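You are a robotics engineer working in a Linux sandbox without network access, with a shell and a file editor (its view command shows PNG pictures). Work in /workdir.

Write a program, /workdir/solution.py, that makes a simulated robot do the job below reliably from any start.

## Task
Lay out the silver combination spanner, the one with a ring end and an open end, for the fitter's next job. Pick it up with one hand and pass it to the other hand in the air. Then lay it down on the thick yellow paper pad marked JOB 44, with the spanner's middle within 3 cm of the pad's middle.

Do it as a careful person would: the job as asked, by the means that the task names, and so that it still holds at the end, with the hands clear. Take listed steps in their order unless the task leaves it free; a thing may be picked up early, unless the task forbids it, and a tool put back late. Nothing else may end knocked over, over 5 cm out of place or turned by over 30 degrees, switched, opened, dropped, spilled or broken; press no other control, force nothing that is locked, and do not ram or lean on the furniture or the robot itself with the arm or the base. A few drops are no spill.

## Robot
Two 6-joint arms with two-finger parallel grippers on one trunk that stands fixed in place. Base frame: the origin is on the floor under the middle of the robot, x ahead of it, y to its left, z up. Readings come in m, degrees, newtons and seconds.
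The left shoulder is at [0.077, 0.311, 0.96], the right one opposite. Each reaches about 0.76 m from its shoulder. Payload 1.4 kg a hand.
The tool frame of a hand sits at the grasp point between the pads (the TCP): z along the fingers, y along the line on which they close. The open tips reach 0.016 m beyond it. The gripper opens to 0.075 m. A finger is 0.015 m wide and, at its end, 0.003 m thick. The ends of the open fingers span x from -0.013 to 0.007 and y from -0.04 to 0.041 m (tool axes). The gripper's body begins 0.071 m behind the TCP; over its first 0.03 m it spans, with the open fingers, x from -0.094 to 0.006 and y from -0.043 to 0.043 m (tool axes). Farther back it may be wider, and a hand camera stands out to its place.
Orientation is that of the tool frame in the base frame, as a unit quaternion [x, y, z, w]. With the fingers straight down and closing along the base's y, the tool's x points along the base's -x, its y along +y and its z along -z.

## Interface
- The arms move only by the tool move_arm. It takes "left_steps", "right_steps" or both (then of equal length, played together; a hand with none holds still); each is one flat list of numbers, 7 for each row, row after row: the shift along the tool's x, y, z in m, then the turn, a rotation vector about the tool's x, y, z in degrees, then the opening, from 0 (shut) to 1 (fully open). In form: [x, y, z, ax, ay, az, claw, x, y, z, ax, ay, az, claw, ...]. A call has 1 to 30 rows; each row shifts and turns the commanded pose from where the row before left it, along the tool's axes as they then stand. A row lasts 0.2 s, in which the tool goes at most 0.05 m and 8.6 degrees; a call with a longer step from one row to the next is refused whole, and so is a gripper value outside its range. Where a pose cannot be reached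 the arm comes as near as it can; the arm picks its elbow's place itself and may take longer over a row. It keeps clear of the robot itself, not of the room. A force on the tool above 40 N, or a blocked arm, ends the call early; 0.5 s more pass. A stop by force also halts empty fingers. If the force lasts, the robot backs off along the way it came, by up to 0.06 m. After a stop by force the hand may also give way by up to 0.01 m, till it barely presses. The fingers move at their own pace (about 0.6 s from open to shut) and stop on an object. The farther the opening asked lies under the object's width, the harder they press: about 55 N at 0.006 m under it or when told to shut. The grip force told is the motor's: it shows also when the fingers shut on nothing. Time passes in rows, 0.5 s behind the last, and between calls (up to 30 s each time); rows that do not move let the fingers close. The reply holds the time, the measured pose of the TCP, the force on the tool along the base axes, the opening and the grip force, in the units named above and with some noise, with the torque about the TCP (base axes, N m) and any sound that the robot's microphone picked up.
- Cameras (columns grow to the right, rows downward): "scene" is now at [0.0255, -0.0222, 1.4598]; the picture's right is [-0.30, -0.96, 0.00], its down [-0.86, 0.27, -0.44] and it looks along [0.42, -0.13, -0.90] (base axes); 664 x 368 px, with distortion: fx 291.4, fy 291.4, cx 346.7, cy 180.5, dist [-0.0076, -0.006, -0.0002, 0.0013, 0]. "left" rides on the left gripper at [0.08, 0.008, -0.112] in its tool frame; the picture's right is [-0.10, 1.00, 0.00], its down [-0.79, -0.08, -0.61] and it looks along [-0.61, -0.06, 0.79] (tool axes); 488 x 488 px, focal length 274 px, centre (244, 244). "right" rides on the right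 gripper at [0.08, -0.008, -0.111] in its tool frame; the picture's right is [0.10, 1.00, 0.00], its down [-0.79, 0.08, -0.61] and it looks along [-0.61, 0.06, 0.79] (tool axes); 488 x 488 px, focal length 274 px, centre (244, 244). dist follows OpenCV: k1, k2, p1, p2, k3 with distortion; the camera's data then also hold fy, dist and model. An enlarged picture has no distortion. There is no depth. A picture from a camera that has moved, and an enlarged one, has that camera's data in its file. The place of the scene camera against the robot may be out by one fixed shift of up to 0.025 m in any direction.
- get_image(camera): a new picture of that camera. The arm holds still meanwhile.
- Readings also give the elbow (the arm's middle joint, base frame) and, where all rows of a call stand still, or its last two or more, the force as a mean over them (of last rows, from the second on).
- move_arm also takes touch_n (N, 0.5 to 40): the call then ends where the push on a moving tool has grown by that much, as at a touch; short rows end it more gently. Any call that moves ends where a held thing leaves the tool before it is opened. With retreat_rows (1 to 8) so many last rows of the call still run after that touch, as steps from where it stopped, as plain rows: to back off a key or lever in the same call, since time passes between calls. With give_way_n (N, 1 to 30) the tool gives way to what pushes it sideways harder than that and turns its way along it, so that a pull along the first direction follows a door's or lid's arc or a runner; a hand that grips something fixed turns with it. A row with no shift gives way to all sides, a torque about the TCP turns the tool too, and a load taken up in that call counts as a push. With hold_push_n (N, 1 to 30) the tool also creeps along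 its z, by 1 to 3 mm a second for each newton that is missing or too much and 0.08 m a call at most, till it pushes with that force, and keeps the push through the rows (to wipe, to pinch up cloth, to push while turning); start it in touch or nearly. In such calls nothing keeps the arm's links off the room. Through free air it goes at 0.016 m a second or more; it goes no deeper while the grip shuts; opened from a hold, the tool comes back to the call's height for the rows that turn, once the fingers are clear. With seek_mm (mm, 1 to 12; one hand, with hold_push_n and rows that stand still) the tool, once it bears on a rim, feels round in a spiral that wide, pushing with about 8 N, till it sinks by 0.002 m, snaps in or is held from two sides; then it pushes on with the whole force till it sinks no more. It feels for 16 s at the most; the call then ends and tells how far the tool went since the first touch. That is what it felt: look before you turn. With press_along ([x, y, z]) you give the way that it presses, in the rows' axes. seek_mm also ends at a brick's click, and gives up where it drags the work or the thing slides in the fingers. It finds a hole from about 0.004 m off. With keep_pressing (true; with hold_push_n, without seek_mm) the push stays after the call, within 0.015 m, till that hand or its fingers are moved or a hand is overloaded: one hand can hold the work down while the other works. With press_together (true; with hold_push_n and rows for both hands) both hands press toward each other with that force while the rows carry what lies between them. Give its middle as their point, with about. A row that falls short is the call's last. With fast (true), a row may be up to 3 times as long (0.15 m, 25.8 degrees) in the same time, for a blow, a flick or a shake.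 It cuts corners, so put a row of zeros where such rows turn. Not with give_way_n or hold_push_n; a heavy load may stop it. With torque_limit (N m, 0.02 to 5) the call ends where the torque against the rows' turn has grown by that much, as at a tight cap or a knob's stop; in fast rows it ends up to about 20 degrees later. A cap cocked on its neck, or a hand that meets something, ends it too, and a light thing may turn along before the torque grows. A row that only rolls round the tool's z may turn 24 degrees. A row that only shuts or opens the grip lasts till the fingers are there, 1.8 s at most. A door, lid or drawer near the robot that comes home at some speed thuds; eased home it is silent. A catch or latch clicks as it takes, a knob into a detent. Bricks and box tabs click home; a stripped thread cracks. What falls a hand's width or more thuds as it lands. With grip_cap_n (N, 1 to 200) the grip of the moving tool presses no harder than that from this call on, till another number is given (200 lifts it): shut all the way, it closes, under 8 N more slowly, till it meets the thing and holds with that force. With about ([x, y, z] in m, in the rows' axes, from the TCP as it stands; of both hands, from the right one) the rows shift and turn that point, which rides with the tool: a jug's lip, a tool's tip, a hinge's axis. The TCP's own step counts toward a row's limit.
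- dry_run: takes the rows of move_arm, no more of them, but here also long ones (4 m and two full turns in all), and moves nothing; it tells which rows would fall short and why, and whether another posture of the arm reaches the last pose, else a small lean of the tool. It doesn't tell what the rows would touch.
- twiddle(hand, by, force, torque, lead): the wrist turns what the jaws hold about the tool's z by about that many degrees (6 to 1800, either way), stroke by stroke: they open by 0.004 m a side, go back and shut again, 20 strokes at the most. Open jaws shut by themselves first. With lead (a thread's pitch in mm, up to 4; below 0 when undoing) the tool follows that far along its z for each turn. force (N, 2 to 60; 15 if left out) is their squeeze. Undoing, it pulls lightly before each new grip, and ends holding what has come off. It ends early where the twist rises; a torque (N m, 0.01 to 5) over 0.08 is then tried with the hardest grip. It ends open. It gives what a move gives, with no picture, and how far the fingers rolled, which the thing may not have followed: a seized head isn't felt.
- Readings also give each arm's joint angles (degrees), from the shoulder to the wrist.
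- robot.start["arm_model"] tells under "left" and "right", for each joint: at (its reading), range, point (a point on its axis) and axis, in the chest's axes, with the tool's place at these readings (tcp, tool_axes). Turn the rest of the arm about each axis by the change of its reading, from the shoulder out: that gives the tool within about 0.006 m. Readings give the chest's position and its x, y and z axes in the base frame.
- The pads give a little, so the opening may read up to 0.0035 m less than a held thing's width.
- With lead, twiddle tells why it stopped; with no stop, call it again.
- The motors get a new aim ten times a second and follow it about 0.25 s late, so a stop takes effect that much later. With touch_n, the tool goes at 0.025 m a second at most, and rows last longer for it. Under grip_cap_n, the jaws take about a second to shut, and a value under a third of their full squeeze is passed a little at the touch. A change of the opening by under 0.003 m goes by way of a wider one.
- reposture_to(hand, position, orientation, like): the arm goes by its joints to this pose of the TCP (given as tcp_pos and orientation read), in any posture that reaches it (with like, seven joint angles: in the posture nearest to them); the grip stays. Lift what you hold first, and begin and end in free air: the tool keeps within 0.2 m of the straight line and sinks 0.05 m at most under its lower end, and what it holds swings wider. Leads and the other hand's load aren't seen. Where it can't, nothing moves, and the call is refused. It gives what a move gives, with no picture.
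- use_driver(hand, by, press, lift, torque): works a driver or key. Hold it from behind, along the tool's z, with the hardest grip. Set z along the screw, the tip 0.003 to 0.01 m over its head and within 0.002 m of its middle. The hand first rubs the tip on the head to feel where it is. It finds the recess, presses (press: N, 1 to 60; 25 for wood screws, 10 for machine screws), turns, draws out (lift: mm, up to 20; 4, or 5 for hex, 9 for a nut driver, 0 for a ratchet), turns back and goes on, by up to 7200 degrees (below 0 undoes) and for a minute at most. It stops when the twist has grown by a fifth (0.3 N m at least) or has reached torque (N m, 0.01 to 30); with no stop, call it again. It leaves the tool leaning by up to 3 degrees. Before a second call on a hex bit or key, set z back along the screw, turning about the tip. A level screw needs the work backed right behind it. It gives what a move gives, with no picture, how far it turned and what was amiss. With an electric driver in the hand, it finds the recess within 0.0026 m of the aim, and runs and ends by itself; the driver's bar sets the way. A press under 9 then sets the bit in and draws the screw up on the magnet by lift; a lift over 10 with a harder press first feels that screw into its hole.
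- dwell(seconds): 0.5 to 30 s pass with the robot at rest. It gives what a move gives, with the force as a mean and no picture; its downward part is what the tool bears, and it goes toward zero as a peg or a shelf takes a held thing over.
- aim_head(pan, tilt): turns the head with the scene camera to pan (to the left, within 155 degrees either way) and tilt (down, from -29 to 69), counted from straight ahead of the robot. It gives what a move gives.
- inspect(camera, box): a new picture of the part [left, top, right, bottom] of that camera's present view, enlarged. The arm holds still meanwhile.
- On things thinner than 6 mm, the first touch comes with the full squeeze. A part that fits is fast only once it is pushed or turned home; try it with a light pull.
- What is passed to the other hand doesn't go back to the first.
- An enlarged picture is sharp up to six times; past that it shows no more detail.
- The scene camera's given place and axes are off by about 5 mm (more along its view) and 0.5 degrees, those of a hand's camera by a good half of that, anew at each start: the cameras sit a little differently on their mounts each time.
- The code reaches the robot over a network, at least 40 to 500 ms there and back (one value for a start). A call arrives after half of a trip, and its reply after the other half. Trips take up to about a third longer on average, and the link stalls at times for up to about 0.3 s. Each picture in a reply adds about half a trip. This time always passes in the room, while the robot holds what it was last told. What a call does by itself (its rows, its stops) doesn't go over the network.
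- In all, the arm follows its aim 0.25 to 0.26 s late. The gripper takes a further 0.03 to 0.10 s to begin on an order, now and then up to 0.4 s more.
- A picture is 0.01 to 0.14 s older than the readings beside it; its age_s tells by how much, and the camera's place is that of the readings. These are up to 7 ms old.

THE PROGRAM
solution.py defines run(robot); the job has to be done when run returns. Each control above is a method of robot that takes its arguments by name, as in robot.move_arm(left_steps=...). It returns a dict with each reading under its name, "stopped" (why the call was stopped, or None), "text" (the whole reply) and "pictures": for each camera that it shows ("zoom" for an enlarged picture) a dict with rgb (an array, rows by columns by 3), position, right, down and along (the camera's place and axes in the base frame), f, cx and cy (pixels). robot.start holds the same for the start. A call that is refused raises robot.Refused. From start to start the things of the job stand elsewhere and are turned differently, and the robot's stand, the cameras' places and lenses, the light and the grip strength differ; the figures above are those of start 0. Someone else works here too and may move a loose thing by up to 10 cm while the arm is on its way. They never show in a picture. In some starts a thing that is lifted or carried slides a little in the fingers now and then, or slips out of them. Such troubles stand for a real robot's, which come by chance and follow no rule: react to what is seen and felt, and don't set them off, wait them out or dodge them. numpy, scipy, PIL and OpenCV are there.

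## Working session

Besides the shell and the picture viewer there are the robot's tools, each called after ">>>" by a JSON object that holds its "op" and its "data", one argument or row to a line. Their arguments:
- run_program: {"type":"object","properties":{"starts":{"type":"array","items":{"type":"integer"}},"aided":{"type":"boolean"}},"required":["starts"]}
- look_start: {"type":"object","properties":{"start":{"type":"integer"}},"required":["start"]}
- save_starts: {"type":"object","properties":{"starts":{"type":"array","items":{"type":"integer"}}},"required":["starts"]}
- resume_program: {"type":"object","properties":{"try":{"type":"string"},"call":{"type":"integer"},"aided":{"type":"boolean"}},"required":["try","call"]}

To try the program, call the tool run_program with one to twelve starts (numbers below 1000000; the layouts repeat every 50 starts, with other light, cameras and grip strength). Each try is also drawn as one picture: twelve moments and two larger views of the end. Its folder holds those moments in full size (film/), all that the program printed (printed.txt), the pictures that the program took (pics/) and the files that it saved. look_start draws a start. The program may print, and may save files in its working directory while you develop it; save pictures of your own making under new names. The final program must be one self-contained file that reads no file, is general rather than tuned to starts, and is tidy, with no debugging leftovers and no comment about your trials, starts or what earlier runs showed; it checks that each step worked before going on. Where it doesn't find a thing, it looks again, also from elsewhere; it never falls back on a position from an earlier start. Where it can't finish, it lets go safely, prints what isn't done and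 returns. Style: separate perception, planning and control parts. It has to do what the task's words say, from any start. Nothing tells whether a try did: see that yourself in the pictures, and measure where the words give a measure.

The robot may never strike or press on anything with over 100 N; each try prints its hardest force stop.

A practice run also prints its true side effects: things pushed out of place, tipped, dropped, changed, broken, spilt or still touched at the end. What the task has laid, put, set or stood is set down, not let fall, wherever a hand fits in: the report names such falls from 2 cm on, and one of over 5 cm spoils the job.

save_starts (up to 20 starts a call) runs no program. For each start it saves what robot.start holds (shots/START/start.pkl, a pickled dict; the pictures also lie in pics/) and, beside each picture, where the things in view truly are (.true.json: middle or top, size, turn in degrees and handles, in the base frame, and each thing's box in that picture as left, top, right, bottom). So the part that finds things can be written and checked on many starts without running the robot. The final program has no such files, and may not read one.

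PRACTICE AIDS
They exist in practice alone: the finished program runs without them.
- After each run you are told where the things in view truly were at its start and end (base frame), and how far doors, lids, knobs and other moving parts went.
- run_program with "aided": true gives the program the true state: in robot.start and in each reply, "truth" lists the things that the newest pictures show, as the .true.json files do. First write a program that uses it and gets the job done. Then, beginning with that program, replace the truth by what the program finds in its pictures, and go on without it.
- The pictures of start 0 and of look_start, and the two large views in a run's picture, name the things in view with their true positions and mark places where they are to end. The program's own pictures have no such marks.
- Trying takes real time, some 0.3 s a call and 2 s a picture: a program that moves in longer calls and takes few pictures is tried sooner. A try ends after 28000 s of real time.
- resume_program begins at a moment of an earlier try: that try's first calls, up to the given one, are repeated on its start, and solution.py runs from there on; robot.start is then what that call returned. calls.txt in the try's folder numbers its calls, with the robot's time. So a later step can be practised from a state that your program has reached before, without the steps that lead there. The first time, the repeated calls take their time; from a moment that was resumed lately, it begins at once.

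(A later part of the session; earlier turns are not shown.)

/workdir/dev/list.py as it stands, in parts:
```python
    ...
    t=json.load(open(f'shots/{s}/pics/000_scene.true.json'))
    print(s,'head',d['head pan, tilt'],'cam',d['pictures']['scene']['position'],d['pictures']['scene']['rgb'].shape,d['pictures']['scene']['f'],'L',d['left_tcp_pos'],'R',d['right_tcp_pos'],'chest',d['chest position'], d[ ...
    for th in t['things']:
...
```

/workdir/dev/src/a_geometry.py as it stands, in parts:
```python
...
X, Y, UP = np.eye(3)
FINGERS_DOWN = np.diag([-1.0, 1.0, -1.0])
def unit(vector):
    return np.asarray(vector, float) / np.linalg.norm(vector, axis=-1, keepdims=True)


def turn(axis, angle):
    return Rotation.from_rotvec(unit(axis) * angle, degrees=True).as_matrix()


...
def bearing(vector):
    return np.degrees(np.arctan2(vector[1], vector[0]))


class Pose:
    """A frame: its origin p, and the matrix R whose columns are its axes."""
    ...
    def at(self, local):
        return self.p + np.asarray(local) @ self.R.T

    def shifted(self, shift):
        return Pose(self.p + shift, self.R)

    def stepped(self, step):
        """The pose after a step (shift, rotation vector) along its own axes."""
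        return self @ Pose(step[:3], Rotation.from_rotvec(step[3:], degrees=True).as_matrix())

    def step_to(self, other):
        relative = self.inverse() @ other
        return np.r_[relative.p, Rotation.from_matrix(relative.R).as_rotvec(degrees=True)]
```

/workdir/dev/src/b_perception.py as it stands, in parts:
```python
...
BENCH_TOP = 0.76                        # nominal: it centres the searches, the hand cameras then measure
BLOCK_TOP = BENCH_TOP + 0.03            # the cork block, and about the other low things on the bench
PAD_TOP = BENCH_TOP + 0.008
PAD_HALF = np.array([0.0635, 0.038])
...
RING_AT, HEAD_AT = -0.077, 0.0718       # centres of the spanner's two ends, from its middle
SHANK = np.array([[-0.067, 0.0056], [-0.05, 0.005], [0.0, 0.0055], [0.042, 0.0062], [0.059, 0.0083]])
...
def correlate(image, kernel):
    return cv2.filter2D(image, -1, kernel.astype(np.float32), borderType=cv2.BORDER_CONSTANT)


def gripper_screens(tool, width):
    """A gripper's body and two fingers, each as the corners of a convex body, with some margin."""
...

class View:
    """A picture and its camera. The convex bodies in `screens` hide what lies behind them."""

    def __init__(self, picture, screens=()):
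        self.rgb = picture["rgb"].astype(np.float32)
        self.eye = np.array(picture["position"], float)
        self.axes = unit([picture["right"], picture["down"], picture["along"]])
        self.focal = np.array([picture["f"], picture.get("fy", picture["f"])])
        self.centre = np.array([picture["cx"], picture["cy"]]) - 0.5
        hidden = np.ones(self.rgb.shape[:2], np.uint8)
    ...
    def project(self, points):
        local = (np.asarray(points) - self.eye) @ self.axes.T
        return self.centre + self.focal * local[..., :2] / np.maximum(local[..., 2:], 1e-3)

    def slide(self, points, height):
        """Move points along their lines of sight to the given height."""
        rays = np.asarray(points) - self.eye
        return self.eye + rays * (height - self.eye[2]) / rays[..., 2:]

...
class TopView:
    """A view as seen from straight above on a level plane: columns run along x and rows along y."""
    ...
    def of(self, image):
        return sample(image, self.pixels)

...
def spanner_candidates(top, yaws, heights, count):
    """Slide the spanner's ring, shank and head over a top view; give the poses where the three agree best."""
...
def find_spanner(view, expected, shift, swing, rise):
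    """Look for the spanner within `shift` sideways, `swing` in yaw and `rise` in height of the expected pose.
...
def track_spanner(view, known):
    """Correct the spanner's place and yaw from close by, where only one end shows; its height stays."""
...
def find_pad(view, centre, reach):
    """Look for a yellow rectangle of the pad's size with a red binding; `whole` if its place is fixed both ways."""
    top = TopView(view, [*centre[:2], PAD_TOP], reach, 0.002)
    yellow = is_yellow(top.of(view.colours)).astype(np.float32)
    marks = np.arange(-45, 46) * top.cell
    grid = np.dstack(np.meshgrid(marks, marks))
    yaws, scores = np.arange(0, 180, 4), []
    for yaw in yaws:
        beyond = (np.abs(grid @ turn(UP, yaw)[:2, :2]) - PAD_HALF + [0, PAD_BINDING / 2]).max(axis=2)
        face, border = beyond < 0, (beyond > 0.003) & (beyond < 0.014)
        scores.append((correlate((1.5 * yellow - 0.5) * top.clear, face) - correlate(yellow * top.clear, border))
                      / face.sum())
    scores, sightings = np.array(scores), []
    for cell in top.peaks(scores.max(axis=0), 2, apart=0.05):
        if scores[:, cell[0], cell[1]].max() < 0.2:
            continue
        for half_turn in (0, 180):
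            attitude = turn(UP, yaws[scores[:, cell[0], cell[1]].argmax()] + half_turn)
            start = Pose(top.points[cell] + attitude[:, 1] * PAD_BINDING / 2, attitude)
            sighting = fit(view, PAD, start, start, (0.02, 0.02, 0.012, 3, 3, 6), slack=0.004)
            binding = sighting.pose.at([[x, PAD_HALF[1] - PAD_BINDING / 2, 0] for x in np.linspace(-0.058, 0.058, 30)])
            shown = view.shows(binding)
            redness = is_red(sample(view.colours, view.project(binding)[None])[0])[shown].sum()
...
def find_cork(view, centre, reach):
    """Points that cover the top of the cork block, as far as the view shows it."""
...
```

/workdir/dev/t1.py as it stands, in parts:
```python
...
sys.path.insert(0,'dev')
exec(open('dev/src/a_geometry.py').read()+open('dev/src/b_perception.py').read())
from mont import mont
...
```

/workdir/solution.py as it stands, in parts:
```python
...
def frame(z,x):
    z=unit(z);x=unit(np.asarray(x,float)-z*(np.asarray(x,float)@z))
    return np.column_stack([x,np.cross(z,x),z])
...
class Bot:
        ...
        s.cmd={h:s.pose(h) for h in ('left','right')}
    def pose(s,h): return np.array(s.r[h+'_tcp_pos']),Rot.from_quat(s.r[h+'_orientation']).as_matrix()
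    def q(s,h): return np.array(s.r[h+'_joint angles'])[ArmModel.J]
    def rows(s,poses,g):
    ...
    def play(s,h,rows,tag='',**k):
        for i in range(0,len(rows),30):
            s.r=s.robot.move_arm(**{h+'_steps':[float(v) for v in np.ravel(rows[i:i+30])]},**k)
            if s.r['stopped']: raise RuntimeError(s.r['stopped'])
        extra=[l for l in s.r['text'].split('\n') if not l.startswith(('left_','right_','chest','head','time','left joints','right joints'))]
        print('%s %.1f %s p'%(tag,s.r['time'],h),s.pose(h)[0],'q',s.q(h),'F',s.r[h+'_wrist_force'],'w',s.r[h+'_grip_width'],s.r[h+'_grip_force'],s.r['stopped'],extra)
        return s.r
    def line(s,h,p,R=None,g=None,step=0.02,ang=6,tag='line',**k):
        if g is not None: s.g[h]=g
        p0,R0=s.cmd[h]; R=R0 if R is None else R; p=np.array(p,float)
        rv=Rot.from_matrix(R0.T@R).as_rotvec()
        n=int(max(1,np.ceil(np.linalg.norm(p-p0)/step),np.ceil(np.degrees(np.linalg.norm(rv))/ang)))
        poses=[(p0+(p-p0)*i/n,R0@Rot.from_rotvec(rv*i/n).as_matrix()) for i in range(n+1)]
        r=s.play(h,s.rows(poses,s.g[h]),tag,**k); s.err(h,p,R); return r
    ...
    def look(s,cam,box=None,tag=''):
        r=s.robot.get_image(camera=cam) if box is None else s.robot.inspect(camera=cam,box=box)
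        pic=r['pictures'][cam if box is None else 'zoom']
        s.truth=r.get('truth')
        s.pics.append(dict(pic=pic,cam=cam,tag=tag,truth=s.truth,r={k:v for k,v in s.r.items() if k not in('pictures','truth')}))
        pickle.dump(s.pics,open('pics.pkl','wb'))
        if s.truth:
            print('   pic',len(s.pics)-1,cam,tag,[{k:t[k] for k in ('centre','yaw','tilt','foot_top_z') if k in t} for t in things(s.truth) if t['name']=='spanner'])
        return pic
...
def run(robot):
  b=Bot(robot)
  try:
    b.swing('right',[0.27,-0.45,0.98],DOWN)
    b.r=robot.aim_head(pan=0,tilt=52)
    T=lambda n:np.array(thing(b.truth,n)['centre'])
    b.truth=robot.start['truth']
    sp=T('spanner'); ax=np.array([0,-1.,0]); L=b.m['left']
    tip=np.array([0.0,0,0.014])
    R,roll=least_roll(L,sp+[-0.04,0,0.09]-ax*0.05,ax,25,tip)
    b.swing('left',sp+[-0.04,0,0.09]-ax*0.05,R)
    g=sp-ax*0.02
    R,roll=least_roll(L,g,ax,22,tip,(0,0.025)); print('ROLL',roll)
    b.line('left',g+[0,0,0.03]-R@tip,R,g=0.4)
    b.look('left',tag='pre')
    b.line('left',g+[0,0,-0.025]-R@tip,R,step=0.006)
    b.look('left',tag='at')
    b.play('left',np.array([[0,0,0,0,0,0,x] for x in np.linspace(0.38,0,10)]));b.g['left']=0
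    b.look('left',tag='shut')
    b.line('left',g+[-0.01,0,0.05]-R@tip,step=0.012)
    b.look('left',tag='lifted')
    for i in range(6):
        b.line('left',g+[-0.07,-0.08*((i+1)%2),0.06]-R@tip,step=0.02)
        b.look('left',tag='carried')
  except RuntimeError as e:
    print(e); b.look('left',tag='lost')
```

View /workdir/dev/v.png

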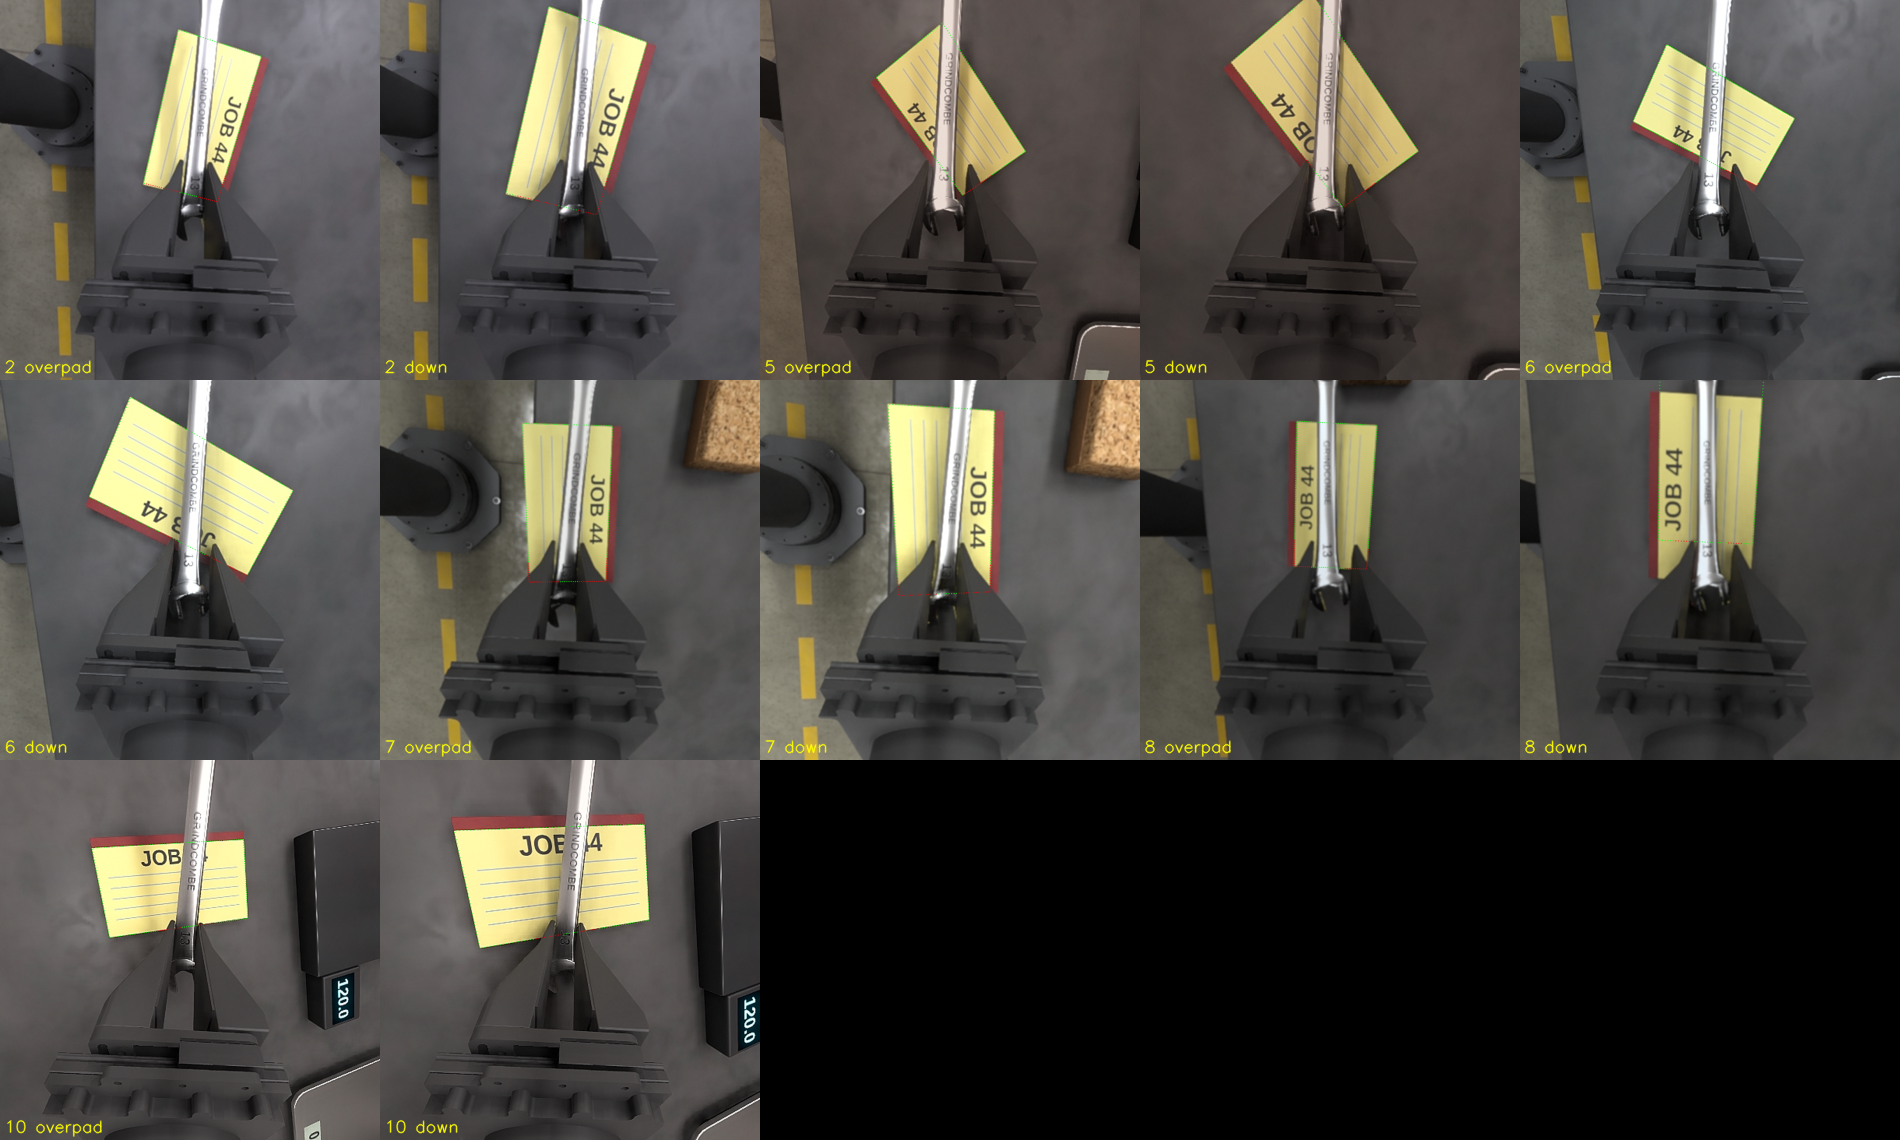

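```bash
cd /workdir/dev/src; python3 - <<'E'
s=open('b_perception.py').read()
s=s.replace('''class View:
''','''def spanner_screen(spanner):
    """The corners of a box round the spanner's shank."""
    return spanner.at(list(itertools.product((-0.088, 0.088), (-0.009, 0.009), (-0.003, 0.003))))


class View:
''',1)
s=s.replace('''        scores.append((correlate((1.5 * yellow - 0.5) * top.clear, face) - correlate(yellow * top.clear, border))
                      / face.sum())
''','''        scores.append((correlate((1.5 * yellow - 0.5) * top.clear, face)
                       + correlate((0.15 - 1.15 * yellow) * top.clear, border)) / face.sum())
''').replace("max() < 0.2:","max() < 0.27:")
open('b_perception.py','w').write(s)
E
cat > c_planning.py <<'E'
# ======================================================================================================
# Planning
# ======================================================================================================

FINGER_CORNER = np.array([-0.003, 0.0, 0.016])      # the fingers' lowest point when the hand leans, in tool axes
BODY_CORNERS = np.array([[-0.094, -0.043, -0.071], [-0.094, 0.043, -0.071]])
HAND_CAMERA = np.array([0.08, 0.0, -0.112])
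PARKED = {"left": Pose([0.27, 0.47, 0.98], FINGERS_DOWN), "right": Pose([0.27, -0.45, 0.98], FINGERS_DOWN)}
CARRY_HEIGHT = BLOCK_TOP + 0.045
LOOK_ABOVE, READY_ABOVE, TAKE_LOOK_ABOVE, HOVER_ABOVE = 0.085, 0.032, 0.055, 0.05


class ArmModel:
    """An arm's kinematics: a turn about the vertical, three joints in an upright plane, wrist yaw and roll."""

    JOINTS = [0, 1, 3, 4, 5, 6]                     # the readings' third joint is rigid
    SQUARE = np.array([0.0, 0.0, 90.0, 90.0, 90.0, 0.0])

    def __init__(self, start, side):
        model = start["arm_model"][side]
        chest = Pose(start["chest position"], np.transpose(start["chest axes"]))
        self.at, self.range = np.array(model["at"])[self.JOINTS], np.array(model["range"])[self.JOINTS]
        self.points = chest.at(model["point"])[self.JOINTS]
        self.axes = unit(np.array(model["axis"])[self.JOINTS] @ chest.R.T)
        self.tool = chest @ Pose(model["tcp"], Rotation.from_matrix(np.transpose(model["tool_axes"])).as_matrix())
        points, axes, tool = self.chain(self.SQUARE)
        wrist = np.r_[points[5, :2], points[4, 2]]
        self.signs = np.sign([axes[0, 2], axes[4, 0], axes[5, 2]])
        self.base, self.wrist = points[0], tool.inverse().at(wrist)
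        self.shoulder, self.upper, self.fore, self.link = (
            complex(link[0], link[2]) for link in np.diff(np.vstack([points[:4], wrist]), axis=0))

    def chain(self, angles):
        """Each joint's point and axis, and the tool's pose."""
        moved, points, axes = Pose(np.zeros(3), np.eye(3)), [], []
        for point, axis, change in zip(self.points, self.axes, angles - self.at):
            points.append(moved.at(point))
            axes.append(moved.R @ axis)
            rotation = turn(axis, change)
            moved = moved @ Pose(point - rotation @ point, rotation)
        return np.array(points), np.array(axes), moved @ self.tool

    def forward(self, angles):
        return self.chain(angles)[2]

    def inverse(self, tool):
        """The joint angles for a tool pose, limits aside, or None where the arm is too short."""
        wrist = tool.at(self.wrist) - self.base
        azimuth = np.arctan2(wrist[1], wrist[0])
        cos, sin = np.cos(azimuth), np.sin(azimuth)
        hand = np.array([[cos, sin, 0], [-sin, cos, 0], [0, 0, 1]]) @ tool.R @ FINGERS_DOWN
        pitch, roll = np.arctan2(hand[0, 2], hand[2, 2]), np.arctan2(hand[1, 0], hand[1, 1])
        yaw = -np.arcsin(np.clip(hand[1, 2], -1, 1))
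        span = complex(np.hypot(*wrist[:2]), wrist[2]) - self.shoulder - self.link * np.exp(-1j * pitch)
        upper, fore = abs(self.upper), abs(self.fore)
        bend = (abs(span) ** 2 - upper ** 2 - fore ** 2) / (2 * upper * fore)
        if abs(bend) > 1:
            return None
        bend = np.arccos(bend)
        lift = np.angle(self.upper) - np.angle(span / (upper + fore * np.exp(-1j * bend)))
        elbow = bend + np.angle(self.fore / self.upper)
        return self.SQUARE + np.degrees([self.signs[0] * azimuth, lift, elbow, pitch - lift - elbow,
                                         self.signs[1] * yaw, self.signs[2] * roll])

    def strain(self, *tools):
        """How awkward the worst of these poses is: 0 if easy, infinite at a joint's limit or a straight elbow."""
        worst = 0.0
        for tool in tools:
            angles = self.inverse(tool)
            if angles is None:
                return np.inf
            margin = np.minimum(angles - self.range[:, 0], self.range[:, 1] - angles).min()
            if margin < 2 or angles[2] < 22:
                return np.inf
            worst = max(worst, (max(8 - margin, 0) / 4) ** 2 + (max(40 - angles[2], 0) / 10) ** 2)
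        return worst

    def toward_shoulder(self, point):
        return unit((self.base - point) * [1, 1, 0])


class Grasp:
    """A way to hold the spanner across its width, from above.

    place: where along the spanner; facing: 1 if the hand's camera is on the side of the open end, else -1;
    pitch: how far the fingers lean that way; roll: their lean about the spanner; depth: how far their tips
    reach under the spanner's middle plane; resting: whether the tips stop on what the spanner lies on.
    """

    def __init__(self, place, facing, pitch, roll, depth, resting=False):
        self.place, self.facing, self.pitch, self.roll = place, facing, pitch, roll
        self.depth, self.resting = depth, resting
        self.width = {RING_AT: 0.0195, HEAD_AT: 0.0285}.get(place, 2 * np.interp(place, *SHANK.T) + 0.001)
        self.on_end = place in (RING_AT, HEAD_AT)
        self.opening = self.width + 0.022
        self.lean = turn(X, roll) @ np.diag([facing, facing, 1.0])
        self.attitude = self.lean @ np.diag([1.0, -1.0, -1.0]) @ turn(Y, pitch)

    def tool(self, spanner, above=0.0, place=None):
        """The tool's pose for this grasp, or so far above it (and over another place, if one is given)."""
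        if place is None:
            place = self.place + (0.006 * self.facing if self.on_end and not self.resting else 0.0)
        tips = place * X + self.lean[:, 2] * (above - self.depth)
        return upright(spanner) @ Pose(tips - self.attitude @ FINGER_CORNER, self.attitude)

    def lookout(self, spanner, above):
        """The pose so far above the grasp from which the hand's camera sees the whole spanner."""
        return self.tool(spanner, above + self.depth, place=-self.facing * 0.0019 * (self.pitch - 16))

    def clears_end(self):
        """Whether the fingers' sloping backs stay off the spanner's end behind them."""
        room = self.facing * self.place + (0.069 if self.facing > 0 else 0.061)
        rise = (0.004 if self.resting else self.depth) + (0.0045 if self.facing > 0 else 0.0027)
        return self.on_end or room > rise * np.tan(np.radians(43 + self.pitch))


def upright(spanner):
    """The spanner's frame with z upward, whichever face lies on top."""
    return spanner if spanner.R[2, 2] > 0 else Pose(spanner.p, spanner.R * [1, -1, -1])


def tilt_of(spanner):
    return np.degrees(np.arcsin(spanner.R[2, 0]))


def steadied(spanner, least_tilt):
    """The pose without roll, and without a tilt that is small enough to be the camera's own."""
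    along = spanner.R[:, 0] if abs(tilt_of(spanner)) > least_tilt else unit(spanner.R[:, 0] * [1, 1, 0])
    across = unit(np.cross(UP, along)) * np.sign(spanner.R[2, 2])
    return Pose(spanner.p, np.column_stack([along, across, np.cross(along, across)]))


def fouled(tool, opening, points):
    """How many of the points lie within the gripper or between its fingers."""
    x, y, z = tool.inverse().at(points).T
    back = FINGER_CORNER[2] - z
    return np.count_nonzero((back > -0.002) & (x < 0.011) & (x > -0.007 - 0.93 * np.minimum(back, 0.1))
                            & (np.abs(y) < opening / 2 + 0.006 + 0.25 * back))


def lowness(tool):
    """A cost that grows as the gripper's body comes down toward the low things on the bench."""
    return (max(BLOCK_TOP + 0.02 - tool.at(BODY_CORNERS)[:, 2].min(), 0) / 0.012) ** 2


def distance_from(spanner, points):
    """The least level distance between the spanner's axis and the points."""
    along, across = ((points - spanner.p)[:, :2] @ upright(spanner).R[:2, :2]).T
    return np.hypot(np.maximum(np.abs(along) - 0.08, 0), across).min(initial=np.inf)


def cheapest(options):
    """The choice of the cheapest (cost, choice) pair, or None if none is possible."""
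    cost, choice = min(options, key=lambda option: option[0], default=(np.inf, None))
    return choice if np.isfinite(cost) else None


def plan_pick(model, spanner, cork, to_pass, failed, facings=(1, -1)):
    """Choose a grasp on the lying spanner: toward one end if it is to be passed on, else near its middle."""
    def options():
        for facing, place in itertools.product(facings, (RING_AT, HEAD_AT, *np.arange(-4, 5) * 0.01)):
            if to_pass and facing * place > -0.025:
                continue
            point = spanner.at(place * X)
            raised = point[2] > BENCH_TOP + 0.019
            on_cork = raised and np.linalg.norm((cork - point)[:, :2], axis=1).min(initial=np.inf) < 0.014
            repeats = sum(abs(place - grasp.place) < 0.015 for grasp in failed)
            for pitch, roll in itertools.product((26, 20, 14), np.arange(-10, 11) * 2.5):
                grasp = Grasp(place, facing, pitch, roll, depth=0.012, resting=on_cork or not raised)
                cost = model.strain(grasp.tool(spanner), grasp.tool(spanner, READY_ABOVE))
                if np.isinf(cost) or not grasp.clears_end():
                    continue
                touching = grasp.tool(spanner, 0.008 if grasp.resting else 0.0)
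                if not grasp.resting:
                    cost += (roll / 15) ** 2 + (0 if to_pass or not grasp.on_end else 2)
                elif grasp.on_end:
                    cost += (roll / 9) ** 2 + (2.5 if place == RING_AT else 3.5)
                else:
                    cost += (roll / (3 if on_cork else 5)) ** 2 + (2 if on_cork else 1)
                cost += 25 * (facing * place + 0.04 if to_pass and not grasp.on_end else 0 if to_pass else abs(place))
                cost += lowness(touching) + (26 - pitch) / 15 + 1.5 * repeats
                if not on_cork:
                    cost += 3 * np.sqrt(fouled(touching, grasp.opening, cork))
                yield cost, grasp

    return cheapest(options())


def plan_look(model, spanner, grasp, above):
    """A reachable pose, as like the grasp's as may be, from which the hand's camera sees the whole spanner."""
    poses = ((roll, Grasp(0.0, grasp.facing, grasp.pitch, roll, 0.0).lookout(spanner, above))
             for roll in np.arange(-14, 15) * 2.5)
    return cheapest((model.strain(pose) + ((roll - grasp.roll) / 10) ** 2, pose) for roll, pose in poses)


def plan_take(spanner, giver, facing):
    """The taking hand's grasp: as near the middle as leaves room between the two hands' cameras."""
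    def options():
        far_end = RING_AT if facing > 0 else HEAD_AT
        for place, pitch in itertools.product((*(-facing * np.arange(0, 9) * 0.005), far_end), (22, 26, 30)):
            grasp = Grasp(place, facing, pitch, 0.0, depth=0.012 if place == far_end else 0.009)
            gap = np.linalg.norm(grasp.tool(spanner).at(HAND_CAMERA) - giver.at(HAND_CAMERA))
            if grasp.clears_end():
                yield 30 * abs(place) + abs(pitch - 26) / 8 + (max(0.055 - gap, 0) / 0.005) ** 2, grasp

    return cheapest(options())


def plan_offer(giver_model, taker_model, held, facing, depth, things):
    """The giving hand's pose for the pass: the spanner level over bare bench, about `depth` ahead of the robot,
    with its free end toward the taker. `held` is its pose in the giver's tool frame."""
    def options():
        for x, y, yaw, roll in itertools.product(depth - np.arange(3) * 0.015, np.arange(-7, 4) * 0.02,
                                                 (-90, -100, -80), (0, -4, 4, -8, 8)):
            spanner = Pose([x, y, CARRY_HEIGHT], turn(UP, yaw + 90 - 90 * facing) @ turn(X, roll))
            giver = spanner @ held.inverse()
            cost = giver_model.strain(giver) + taker_model.strain(take.tool(spanner),
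                                                                  take.lookout(spanner, TAKE_LOOK_ABOVE))
            if np.isfinite(cost):
                crowding = max(0.03 - distance_from(spanner, things), 0) / 0.03
                yield cost + crowding + (roll / 6) ** 2 + abs(yaw + 90) / 40 + abs(y) * 3, giver

    level = Pose(np.zeros(3), np.eye(3))
    take = plan_take(level, held.inverse(), -facing)
    return cheapest(options())


def plan_lay(model, held, target, cork, prefer):
    """The tool's pose that lays the spanner flat with its middle at `target`, as near the yaw `prefer` as may be."""
    def options():
        inward = model.toward_shoulder(target)
        for yaw, roll, short in itertools.product(np.arange(0, 360, 5), np.arange(-8, 9) * 4, (0, 0.007, 0.014)):
            spanner = Pose(target + short * inward, turn(UP, yaw) @ turn(X, roll))
            tool = spanner @ held.inverse()
            cost = model.strain(tool, tool.shifted(0.02 * UP))
            if np.isfinite(cost):
                cost += (roll / 10) ** 2 + (short / 0.008) ** 2 + abs((yaw - prefer + 180) % 360 - 180) / 60
                cost += 3 * np.sqrt(fouled(tool, 0.04, cork)) + max(0.03 - distance_from(spanner, cork), 0) * 400
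                yield cost, tool

    return cheapest(options())


def plan_rise(model, tool, height):
    """The pose so much higher, drawn in toward the shoulder as far as the arm's reach demands."""
    poses = ((inward, tool.shifted(height * UP + inward * model.toward_shoulder(tool.p)))
             for inward in np.arange(0, 17) * 0.005)
    return cheapest((model.strain(pose) + inward / 0.02, pose) for inward, pose in poses)


def straight_path(start, end, stride):
    """Poses along the straight line, at most `stride` and 6 degrees apart."""
    step = start.step_to(end)
    count = int(max(np.linalg.norm(step[:3]) / stride, np.linalg.norm(step[3:]) / 6)) + 1
    return [start.stepped(step * share) for share in np.arange(1, count + 1) / count]


def joint_path(model, start, first, end, stride):
    """Poses along an even turn of the joints from the angles `first`, never sagging under the straight line."""
    last, poses = model.inverse(end), [start]
    for share in np.linspace(0, 1, 11)[1:-1]:
        pose = model.forward(first + (last - first) * share)
        poses.append(pose.shifted(UP * max(start.p[2] + (end.p[2] - start.p[2]) * share - pose.p[2], 0)))
    poses.append(end)
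    steps = np.array([a.step_to(b) for a, b in zip(poses, poses[1:])])
    rows = np.r_[0, np.cumsum(np.maximum(np.linalg.norm(steps[:, :3], axis=1) / stride,
                                         np.linalg.norm(steps[:, 3:], axis=1) / 6) + 1e-6)]
    marks = np.interp(np.linspace(0, rows[-1], int(rows[-1]) + 2)[1:-1], rows, np.arange(len(poses)))
    return [poses[int(mark)].stepped(steps[int(mark)] * (mark % 1)) for mark in marks] + [end]


E
cat > d_control.py <<'E'
# ======================================================================================================
# Control
# ======================================================================================================

FULL_OPENING = 0.075
WORK_AREA = (np.array([0.58, -0.04, BENCH_TOP + 0.02]), (0.25, 0.40))       # its middle, and half its extent
GOOD_ENOUGH = 0.024                                                         # spanner's middle from the pad's


class Setback(Exception):
    """A step did not work out; the job goes on from how things now stand."""


def required(plan, what):
    if plan is None:
        raise Setback(what)
    return plan


class Link:
    """The robot, with its newest readings and the poses that its arms were last told to take."""

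    def __init__(self, robot):
        self.robot, self.readings = robot, robot.start
        self.commands = {}
        self.take_up_poses()

    def pose(self, side):
        return Pose(self.readings[side + "_tcp_pos"],
                    Rotation.from_quat(self.readings[side + "_orientation"]).as_matrix())

    def take_up_poses(self):
        self.commands = {side: self.pose(side) for side in PARKED}

    def call(self, name, **arguments):
        try:
            reply = getattr(self.robot, name)(**arguments)
        except self.robot.Refused as refusal:
            raise Setback(f"{name} was refused: {refusal}") from refusal
        if "left_tcp_pos" in reply:
            self.readings = reply
        return reply

    def play(self, side, poses, openings):
        """Take one hand through the poses with these finger openings."""
        for first in range(0, len(poses), 30):
            way = [self.commands[side], *poses[first:first + 30]]
            rows = [np.r_[a.step_to(b), min(opening / FULL_OPENING, 1)]
                    for a, b, opening in zip(way, way[1:], openings[first:])]
            reply = self.call("move_arm", **{side + "_steps": np.ravel(rows).tolist()})
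            self.commands[side] = way[-1]
            if reply["stopped"] or "out of reach" in reply["text"]:
                self.take_up_poses()
                raise Setback(f"the {side} arm's move ended early: {reply['stopped'] or 'out of reach'}")


class Arm:
    """One arm. While it holds the spanner, `held` is the spanner's pose in its tool frame."""

    def __init__(self, link, side):
        self.link, self.side = link, side
        self.model = ArmModel(link.readings, side)
        self.opening = FULL_OPENING
        self.grasp = self.held = None

    @property
    def pose(self):
        return self.link.pose(self.side)

    @property
    def command(self):
        return self.link.commands[self.side]

    @property
    def width(self):
        return self.link.readings[self.side + "_grip_width"]

    def holds(self):
        return self.held is not None and self.width > 0.003

    def follow(self, poses, opening):
        self.opening = self.opening if opening is None else opening
        self.link.play(self.side, [*poses, poses[-1]], [self.opening] * (len(poses) + 1))

    def line_to(self, pose, stride=0.015, opening=None):
        self.follow(straight_path(self.command, pose, stride), opening)

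    def swing_to(self, pose, stride=0.03, opening=None):
        angles = self.model.inverse(self.command)
        if angles is None:
            angles = np.array(self.link.readings[self.side + "_joint angles"])[ArmModel.JOINTS]
        self.follow(joint_path(self.model, self.command, angles, pose, stride), opening)

    def lead_to(self, pose, stride=0.008):
        """Go on to a pose nearby, commanding as far beyond it as the soft joints now trail behind."""
        lead = self.pose.step_to(self.command)
        lead *= np.repeat([min(limit / (np.linalg.norm(part) + 1e-9), 1)
                           for limit, part in ((0.016, lead[:3]), (2.5, lead[3:]))], 3)
        led = pose.stepped(lead)
        self.line_to(led if np.isfinite(self.model.strain(led)) else pose, stride)

    def come_down_to(self, pose, settle):
        """Come down on a pose from above; with `settle`, correct until the readings show the tool there."""
        way = self.command.p - pose.p
        self.line_to(pose.shifted(unit(way) * min(0.016, np.linalg.norm(way))), 0.01)
        self.lead_to(pose)
        for _ in range(3 if settle else 0):
            if np.linalg.norm(self.pose.p - pose.p) > 0.002:
                self.lead_to(pose)

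    def rise(self, height, opening=None):
        self.line_to(required(plan_rise(self.model, self.command, height), f"the {self.side} arm can't rise"),
                     0.012, opening)

    def shut_on(self, grasp):
        """Close the fingers, slowly until they have met the spanner."""
        openings = [*np.arange(self.opening - 0.005, max(grasp.width - 0.006, 0.004), -0.005), 0.0, 0.0]
        self.opening = 0.0
        self.link.play(self.side, [self.command] * len(openings), openings)

    def take_hold(self, grasp, spanner):
        self.grasp, self.held = grasp, self.pose.inverse() @ upright(spanner)

    def open_by(self, gap):
        self.grasp = self.held = None
        self.follow([self.command], self.width + gap)

    def park(self):
        """Let go, rise from the bench and move out of the scene camera's way."""
        if np.linalg.norm(self.command.p - PARKED[self.side].p) < 0.03:
            return
        if self.opening == 0:
            self.open_by(0.015)
        if self.command.p[2] < CARRY_HEIGHT + 0.02:
            self.rise(CARRY_HEIGHT + 0.035 - self.command.p[2])
        self.swing_to(PARKED[self.side], opening=FULL_OPENING)

    def look(self):
        screens = gripper_screens(self.pose, self.width)
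        if self.holds():
            screens.append(spanner_screen(self.pose @ self.held))
        return View(self.link.call("get_image", camera=self.side)["pictures"][self.side], screens)


class Head:
    """The scene camera. Its place is known only roughly, so it guides the hands and compares places."""

    def __init__(self, link):
        self.link, self.pan, self.camera = link, None, None

    def look(self, centre, radius, pan=0):
        """An enlarged view that reaches `radius` to each side of a point."""
        if pan != self.pan:
            self.link.call("aim_head", pan=pan, tilt=52)
            self.pan, self.camera = pan, View(self.link.call("get_image", camera="scene")["pictures"]["scene"])
        size = np.array(self.camera.clear.shape[::-1])
        half = size / size[0] * self.camera.focal[0] * radius / ((centre - self.camera.eye) @ self.camera.axes[2])
        middle = np.clip(self.camera.project(centre), half, size - half)
        box = np.r_[middle - half, middle + half].astype(int).tolist()
        return View(self.link.call("inspect", camera="scene", box=box)["pictures"]["zoom"])

    def survey(self):
        """Search the work area, from more than one way if need be; give the spanner's pose, the pad's and the cork."""
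        centre, reach = WORK_AREA
        spanner = pad = cork = None
        for pan in (0, 20, -20):
            view = self.look(centre, 0.46, pan)
            cork = find_cork(view, centre, reach) if cork is None else cork
            pad = pad or self.pad_in(view)
            spanner = spanner or self.spanner_in(view)
            if spanner and pad:
                break
        return spanner, pad, cork

    def pad_in(self, view):
        sighting = find_pad(view, *WORK_AREA)
        return sighting.pose if sighting and sighting.whole else None

    def spanner_in(self, view):
        top = TopView(view, *WORK_AREA, cell=0.0018)
        for candidate in spanner_candidates(top, np.arange(0, 360, 3), top.centre[2] + np.array([-0.03, 0, 0.03]), 3):
            candidate = Pose(view.slide(candidate.p, top.centre[2]), candidate.R)
            sighting = find_spanner(self.look(candidate.p, 0.2, self.pan), candidate, shift=0.015, swing=8, rise=0.04)
            if sighting and sighting.whole:
                return sighting.pose
        return None


class Job:
    """Pick with the left hand, pass to the right, lay down, check. Each round starts from what the hands hold."""

    ROUNDS = 30

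    def __init__(self, robot):
        link = Link(robot)
        self.left, self.right, self.head = Arm(link, "left"), Arm(link, "right"), Head(link)
        self.pad = self.cork = self.pass_depth = None
        self.failed_grasps = []
        self.passed = self.laid = False

    def work(self):
        for _ in range(self.ROUNDS):
            try:
                if self.right.holds():
                    self.release_giver()
                    self.lay_on_pad()
                elif self.left.holds():
                    self.pass_over()
                elif self.check_or_pick():
                    return True
            except Setback as setback:
                print(f"Setback: {setback}.")
        return False

    def check_or_pick(self):
        """With both hands clear, see how things lie. True if the job is done; else pick the spanner up."""
        self.right.park()
        self.left.park()
        spanner, pad, self.cork = self.head.survey()
        required(spanner, "the spanner is not to be seen")
        self.pad = required(pad, "the pad is not to be seen")
        if self.laid:
            off = np.linalg.norm((self.head.camera.slide(spanner.p, pad.p[2] + 0.003) - pad.p)[:2])
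            print(f"The spanner's middle lies {off * 100:.1f} cm from the pad's.")
            if off < GOOD_ENOUGH:
                return True
        self.pass_depth = self.pass_depth or min(spanner.p[0], 0.55)
        height = np.clip(spanner.p[2] - pad.p[2] + PAD_TOP, BENCH_TOP + 0.004, BLOCK_TOP + 0.002)
        self.pick(self.right if self.passed else self.left, steadied(Pose([*spanner.p[:2], height], spanner.R), 90))
        return False

    def pick(self, arm, spanner):
        def choose(facings=(1, -1)):
            return required(plan_pick(arm.model, spanner, self.cork, arm is self.left, self.failed_grasps, facings),
                            f"the {arm.side} hand can't reach the spanner")

        grasp = choose()
        for _ in range(4):
            arm.swing_to(required(plan_look(arm.model, spanner, grasp, LOOK_ABOVE), "no place to look from"),
                         opening=FULL_OPENING)
            view = arm.look()
            sighting = required(find_spanner(view, spanner, shift=0.05, swing=16, rise=0.025),
                                "the spanner is no longer where it was")
            spanner, facing = steadied(sighting.pose, 7), grasp.facing
            self.cork = find_cork(view, spanner.p, (0.16, 0.16))
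            grasp = choose()
            if sighting.whole and grasp.facing == facing:
                break
        else:
            raise Setback("the hand's camera doesn't show the whole spanner")
        arm.swing_to(grasp.tool(spanner, READY_ABOVE), 0.015, grasp.opening)
        spanner = required(track_spanner(arm.look(), spanner), "the spanner is not under the hand")
        self.laid = False
        arm.come_down_to(grasp.tool(spanner), settle=not grasp.resting)
        arm.shut_on(grasp)
        if abs(arm.width - grasp.width + 0.001) > 0.0045:
            self.failed_grasps.append(grasp)
            raise Setback(f"the {arm.side} fingers shut to {arm.width * 1000:.0f} mm, not on the spanner")
        arm.take_hold(grasp, spanner)
        arm.rise(max(CARRY_HEIGHT - spanner.p[2], 0.03) + (0.008 if grasp.resting else 0.0))
        if not arm.holds():
            raise Setback("the spanner slipped out as it was lifted")

    def offer(self):
        giver = self.left
        things = np.vstack([self.cork, self.pad.at([[x, y, 0] for x in np.linspace(-1, 1, 7) * PAD_HALF[0]
                                                    for y in np.linspace(-1, 1, 5) * PAD_HALF[1]])])
        giver.swing_to(required(plan_offer(giver.model, self.right.model, giver.held, giver.grasp.facing,
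                                           self.pass_depth, things), "no place to pass the spanner"), 0.015)

    def pass_over(self):
        giver, taker = self.left, self.right
        taker.park()
        self.offer()
        for attempt in range(5):
            spanner = giver.pose @ giver.held
            grasp = plan_take(spanner, giver.pose, -giver.grasp.facing)
            lookout = required(plan_look(taker.model, spanner, grasp, TAKE_LOOK_ABOVE), "no place to look from")
            if attempt == 0:
                taker.swing_to(lookout.shifted(0.07 * taker.model.toward_shoulder(lookout.p) + 0.015 * UP))
            taker.line_to(lookout, opening=FULL_OPENING)
            sighting = required(find_spanner(taker.look(), spanner, shift=0.025, swing=16, rise=0.03),
                                "the right hand's camera doesn't show the spanner")
            seen = steadied(sighting.pose, 5)
            giver.take_hold(giver.grasp, seen)
            if not sighting.whole:
                continue
            if abs(tilt_of(seen)) > 9 and attempt < 2:
                taker.rise(0.03)
                self.offer()
                continue
            if self.take(plan_take(seen, giver.pose, grasp.facing), seen):
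                return
        raise Setback("the right hand got no hold on the spanner")

    def take(self, grasp, spanner):
        """Grip the offered spanner. The width that the fingers meet tells if they went too deep or not deep enough."""
        taker = self.right
        taker.line_to(grasp.tool(spanner, 0.035), opening=grasp.opening + 0.006)
        for _ in range(3):
            taker.come_down_to(grasp.tool(spanner), settle=True)
            taker.shut_on(grasp)
            excess = taker.width - grasp.width
            if -0.0035 < excess < 0.005:
                taker.take_hold(grasp, spanner)
                return True
            taker.follow([taker.command], grasp.opening + 0.006)
            taker.line_to(grasp.tool(spanner, 0.025))
            spanner = spanner.shifted(UP * (0.004 if excess > 0 else -0.005))
        return False

    def release_giver(self):
        giver = self.left
        if giver.opening == 0 and not self.passed:
            away = -unit(giver.pose.R[:, 0] * [1, 1, 0])
            giver.open_by(0.02)
            self.passed, self.failed_grasps = self.right.holds(), []
            giver.line_to(giver.command.shifted(0.025 * UP + 0.04 * away + 0.01 * giver.model.toward_shoulder(giver.pose.p)))
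        giver.park()
        if not self.right.holds():
            raise Setback("the spanner slipped out of the right hand")

    def lay_on_pad(self):
        arm = self.right
        pad = Pose([*self.pad.p[:2], PAD_TOP], self.pad.R)
        for _ in range(5):
            tool = self.laying_pose(pad.p)
            arm.swing_to(required(plan_rise(arm.model, tool, HOVER_ABOVE), "can't hover over the pad"), 0.015)
            view, aimed_at = arm.look(), pad.p
            sighting = find_pad(view, pad.p, (0.2, 0.2)) or self.search_pad(pad.p)
            self.pad = pad = Pose([*sighting.pose.p[:2], np.clip(sighting.pose.p[2], PAD_TOP - 0.01, PAD_TOP + 0.01)],
                                  sighting.pose.R)
            if not sighting.whole or np.linalg.norm(pad.p - aimed_at) > 0.035:
                continue
            tool = self.laying_pose(pad.p)
            arm.swing_to(tool.shifted(0.02 * UP), 0.012)
            arm.come_down_to(tool, settle=False)
            sighting = find_pad(arm.look(), pad.p, (0.2, 0.2))
            if sighting and not (sighting.whole and np.linalg.norm((sighting.pose.p - pad.p)[:2]) > 0.012):
                self.let_go(arm)
                return
            arm.rise(HOVER_ABOVE)
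        raise Setback("the spanner could not be brought over the pad")

    def laying_pose(self, surface):
        arm = self.right
        yaw = bearing((arm.pose @ arm.held).R[:, 0])
        return required(plan_lay(arm.model, arm.held, surface - 0.001 * UP, self.cork, yaw), "the pad is out of reach")

    def search_pad(self, around):
        """The pad has gone from under the hand: look with the head, and with the hand from places round about."""
        arm = self.right
        for offset in (-0.1 * Y, 0.12 * Y, 0.2 * Y):
            sighting = find_pad(self.head.look(WORK_AREA[0], 0.46), *WORK_AREA)
            if sighting is None:
                tool = self.laying_pose(np.array([self.pass_depth, around[1], PAD_TOP]) + offset)
                arm.swing_to(required(plan_rise(arm.model, tool, HOVER_ABOVE + 0.03), "no place to look from"), 0.015)
                sighting = find_pad(arm.look(), around, (0.25, 0.25))
            if sighting:
                sighting.whole = False
                return sighting
        raise Setback("the pad is not to be seen")

    def let_go(self, arm):
        if not arm.holds():
            raise Setback("the spanner slipped out before it was down")
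        arm.open_by(0.008)
        self.laid = True
        arm.rise(0.012, opening=arm.width + 0.016)
        arm.park()

    def wind_up(self):
        """Set down what a hand still holds, clear both hands and tell what is left undone."""
        for arm in (self.right, self.left):
            try:
                if arm.holds() and not (arm is self.right and self.left.holds()):
                    below = (arm.pose @ arm.held).p[2] - BENCH_TOP
                    arm.come_down_to(arm.command.shifted(-below * UP), settle=False)
                arm.park()
            except Setback as setback:
                print(f"Setback: {setback}.")
        print("Not done: the spanner " + ("is not known to lie on the middle of the pad." if self.passed else
                                          "has not been passed to the other hand, nor laid on the pad."))


def run(robot):
    job = Job(robot)
    if job.work():
        print("Done: the spanner was passed from the left hand to the right and lies on the pad.")
    else:
        job.wind_up()
E
cat > z_dev.py <<'E'


# ---- development recorder
import pickle, builtins, traceback, time as _time
_out=open('out.txt','w')
def log(*a): builtins.print(*a,file=_out,flush=True)
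def print(*a):
    builtins.print(*a); log('>>>',*a)
class Recorder:
    def __init__(s,robot):
        s._r=robot; s.start=robot.start; s.Refused=robot.Refused; s.calls=[('start',{},robot.start)]
    def __getattr__(s,name):
        def f(**k):
            r=getattr(s._r,name)(**k); s.calls.append((name,k,r)); return r
        return f
_run=run
def run(robot):
    rec=Recorder(robot)
    try: _run(rec)
    except Exception: builtins.print(traceback.format_exc()[-1200:])
    finally: pickle.dump(rec.calls,open('calls.pkl','wb'))
E
cd /workdir; cat > dev/build.sh <<'E'
#!/bin/bash
cd /workdir/dev/src
if [ "$1" = final ]; then cat a_geometry.py b_perception.py c_planning.py d_control.py > /workdir/solution.py
else cat a_geometry.py b_perception.py c_planning.py d_control.py z_dev.py $1 > /workdir/solution.py; fi
E
chmod +x dev/build.sh; dev/build.sh
cat > dev/t5.py <<'E'
import pickle,time
exec(''.join(open('/workdir/dev/src/'+f).read() for f in ('a_geometry.py','b_perception.py','c_planning.py','d_control.py')))
np.set_printoptions(precision=3,suppress=True,linewidth=200)
st=pickle.load(open('/workdir/shots/0/start.pkl','rb'))
L,R=ArmModel(st,'left'),ArmModel(st,'right')
def G(g): return g and 'place %.3f f%d p%d r%.1f rest%d'%(g.place,g.facing,g.pitch,g.roll,g.resting)
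def block(x,y): return np.array([[x+a,y+b,0.79] for a in np.arange(-.03,.031,.004) for b in np.arange(-.054,.055,.004)])
if __name__=='__main__':
  for x in (.53,.58,.63):
    for y in (.05,.1,.15):
        t0=time.time(); sp=Pose([x,y,.792],turn(UP,-90)); cork=block(x,y)
        g=plan_pick(L,sp,cork,True,[]); t=g.tool(sp); lk=plan_look(L,sp,g,LOOK_ABOVE)
        held=t.inverse()@sp; of=plan_offer(L,R,held,g.facing,min(x,.55),cork); s2=of@held; tk=plan_take(s2,of,-g.facing)
        print(x,y,G(g),L.inverse(t).round(),'look',L.inverse(lk).round(),'corner',t.at(BODY_CORNERS)[:,2].min().round(3),'rise',plan_rise(L,t,.043).p-t.p,'%.1fs'%(time.time()-t0))
        print('      offer',s2.p,round(bearing(s2.R[:,0])),s2.R[2,1].round(2),L.inverse(of).round(),'take',G(tk),R.inverse(tk.tool(s2)).round(),np.linalg.norm(tk.tool(s2).at(HAND_CAMERA)-of.at(HAND_CAMERA)).round(3))
  held=tk.tool(s2).inverse()@s2
  for p in ([.42,-.29],[.42,0],[.55,-.15],[.7,-.29],[.7,0],[.76,0],[.78,-.2],[.65,.08],[.4,-.38]):
    t0=time.time(); t=plan_lay(R,held,np.array([*p,.768]),np.zeros((0,3)),-90)
    if t is None: print(p,None); continue
    s=t@held; print(p,s.p,round(bearing(s.R[:,0])),np.degrees(np.arcsin(s.R[2,1])).round(),R.inverse(t).round(),plan_rise(R,t,.05).p-t.p,t.at(BODY_CORNERS)[:,2].min().round(3),'%.1fs'%(time.time()-t0))
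E
python3 dev/t5.py
```

```text
0.53 0.05 place -0.077 f1 p26 r0.0 rest0 [ 8. 57. 72. 48. 64. 98.] look [ 14.  51.  60.  63.  65. 105.] corner 0.818 rise [0.    0.    0.043] 0.5s
      offer [ 0.5   -0.12   0.835] -100 0.0 [ 26.  68.  39.  65.  65. 108.] take place 0.020 f-1 p26 r0.0 rest0 [  6.  39.  93.  40.  65. 108.] 0.054
0.53 0.1 place -0.077 f1 p26 r0.0 rest0 [ 1. 56. 72. 51. 64. 92.] look [ 8. 49. 63. 64. 64. 99.] corner 0.818 rise [0.    0.    0.043] 0.5s
      offer [ 0.53  -0.06   0.835] -90 0.0 [ 20.  58.  60.  53.  66. 112.] take place 0.020 f-1 p26 r0.0 rest0 [ 12.  53.  67.  54.  65. 104.] 0.054
0.53 0.15 place -0.077 f1 p26 r0.0 rest0 [-5. 58. 70. 55. 64. 85.] look [ 2. 49. 63. 67. 64. 92.] corner 0.818 rise [0.    0.    0.043] 0.5s
      offer [ 0.53  -0.02   0.835] -90 0.0 [ 16.  55.  65.  53.  65. 107.] take place 0.020 f-1 p26 r0.0 rest0 [ 17.  55.  63.  53.  65. 109.] 0.054
0.58 0.05 place -0.077 f1 p26 r0.0 rest0 [ 7. 72. 42. 63. 64. 98.] look [ 13.  59.  45.  65.  66. 104.] corner 0.818 rise [0.    0.    0.043] 0.5s
      offer [ 0.52  -0.02   0.835] -90 0.0 [ 16.  52.  70.  50.  65. 108.] take place 0.020 f-1 p26 r0.0 rest0 [ 17.  53.  68.  51.  65. 109.] 0.054
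0.58 0.1 place -0.077 f1 p26 r0.0 rest0 [ 1. 72. 42. 66. 64. 91.] look [ 7. 62. 38. 74. 65. 98.] corner 0.818 rise [0.    0.    0.043] 0.5s
      offer [ 0.52  -0.02   0.835] -90 0.0 [ 16.  52.  70.  50.  65. 108.] take place 0.020 f-1 p26 r0.0 rest0 [ 17.  53.  68.  51.  65. 109.] 0.054
0.58 0.15 place -0.077 f1 p26 r2.5 rest0 [-4. 70. 46. 64. 64. 85.] look [ 2. 62. 38. 76. 64. 92.] corner 0.816 rise [0.    0.    0.043] 0.5s
      offer [ 0.535 -0.02   0.835] -90 -0.0 [ 16.  54.  67.  49.  66. 107.] take place 0.020 f-1 p26 r0.0 rest0 [ 17.  57.  61.  54.  65. 109.] 0.054
0.63 0.05 place -0.077 f1 p26 r12.5 rest0 [ 7. 75. 37. 53. 66. 97.] look [ 13.  58.  49.  53.  68. 103.] corner 0.808 rise [-0.005  0.001  0.043] 0.5s
      offer [ 0.535 -0.02   0.835] -90 -0.0 [ 17.  46.  82.  32.  69. 107.] take place 0.010 f-1 p26 r0.0 rest0 [ 18.  57.  59.  55.  65. 110.] 0.054
0.63 0.1 place -0.077 f1 p26 r12.5 rest0 [ 1. 74. 37. 55. 64. 91.] look [ 7. 61. 42. 61. 66. 98.] corner 0.808 rise [-0.005  0.001  0.043] 0.5s
      offer [ 0.535 -0.02   0.835] -90 -0.0 [ 17.  46.  82.  32.  69. 107.] take place 0.010 f-1 p26 r0.0 rest0 [ 18.  57.  59.  55.  65. 110.] 0.054
0.63 0.15 place -0.077 f1 p26 r15.0 rest0 [-4. 72. 42. 53. 63. 86.] look [ 2. 56. 53. 56. 64. 92.] corner 0.806 rise [0.    0.    0.043] 0.5s
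      offer [ 0.55  -0.02   0.835] -90 -0.0 [ 16.  48.  80.  30.  69. 107.] take place 0.005 f-1 p26 r0.0 rest0 [ 18.  63.  50.  59.  65. 110.] 0.054
[0.42, -0.29] [ 0.42  -0.29   0.768] -90 -0.0 [-17.  44. 103.  41.  65.  71.] [0.   0.   0.05] 0.797 1.1s
[0.42, 0] [0.42  0.    0.768] -80 -0.0 [ 25.  48.  95.  30.  65. 107.] [0.   0.   0.05] 0.797 0.6s
[0.55, -0.15] [ 0.55  -0.15   0.768] -90 -0.0 [ 3. 64. 63. 52. 64. 94.] [0.   0.   0.05] 0.797 0.6s
[0.7, -0.29] [ 0.7   -0.29   0.768] -120 16.0 [ -8.  76.  42.  38.  72. 112.] [0.   0.   0.05] 0.784 0.5s
[0.7, 0] [ 0.694 -0.003  0.768] -100 32.0 [ 19.  81.  36.  23.  81. 115.] [0.   0.   0.05] 0.77 0.5s
[0.76, 0] None
[0.78, -0.2] None
[0.65, 0.08] [0.644 0.076 0.768] -90 32.0 [ 26.  80.  38.  23.  80. 113.] [0.   0.   0.05] 0.77 0.4s
[0.4, -0.38] [ 0.4   -0.38   0.768] -90 -0.0 [-31.  48.  94.  51.  68.  57.] [0.   0.   0.05] 0.797 1.0s
```

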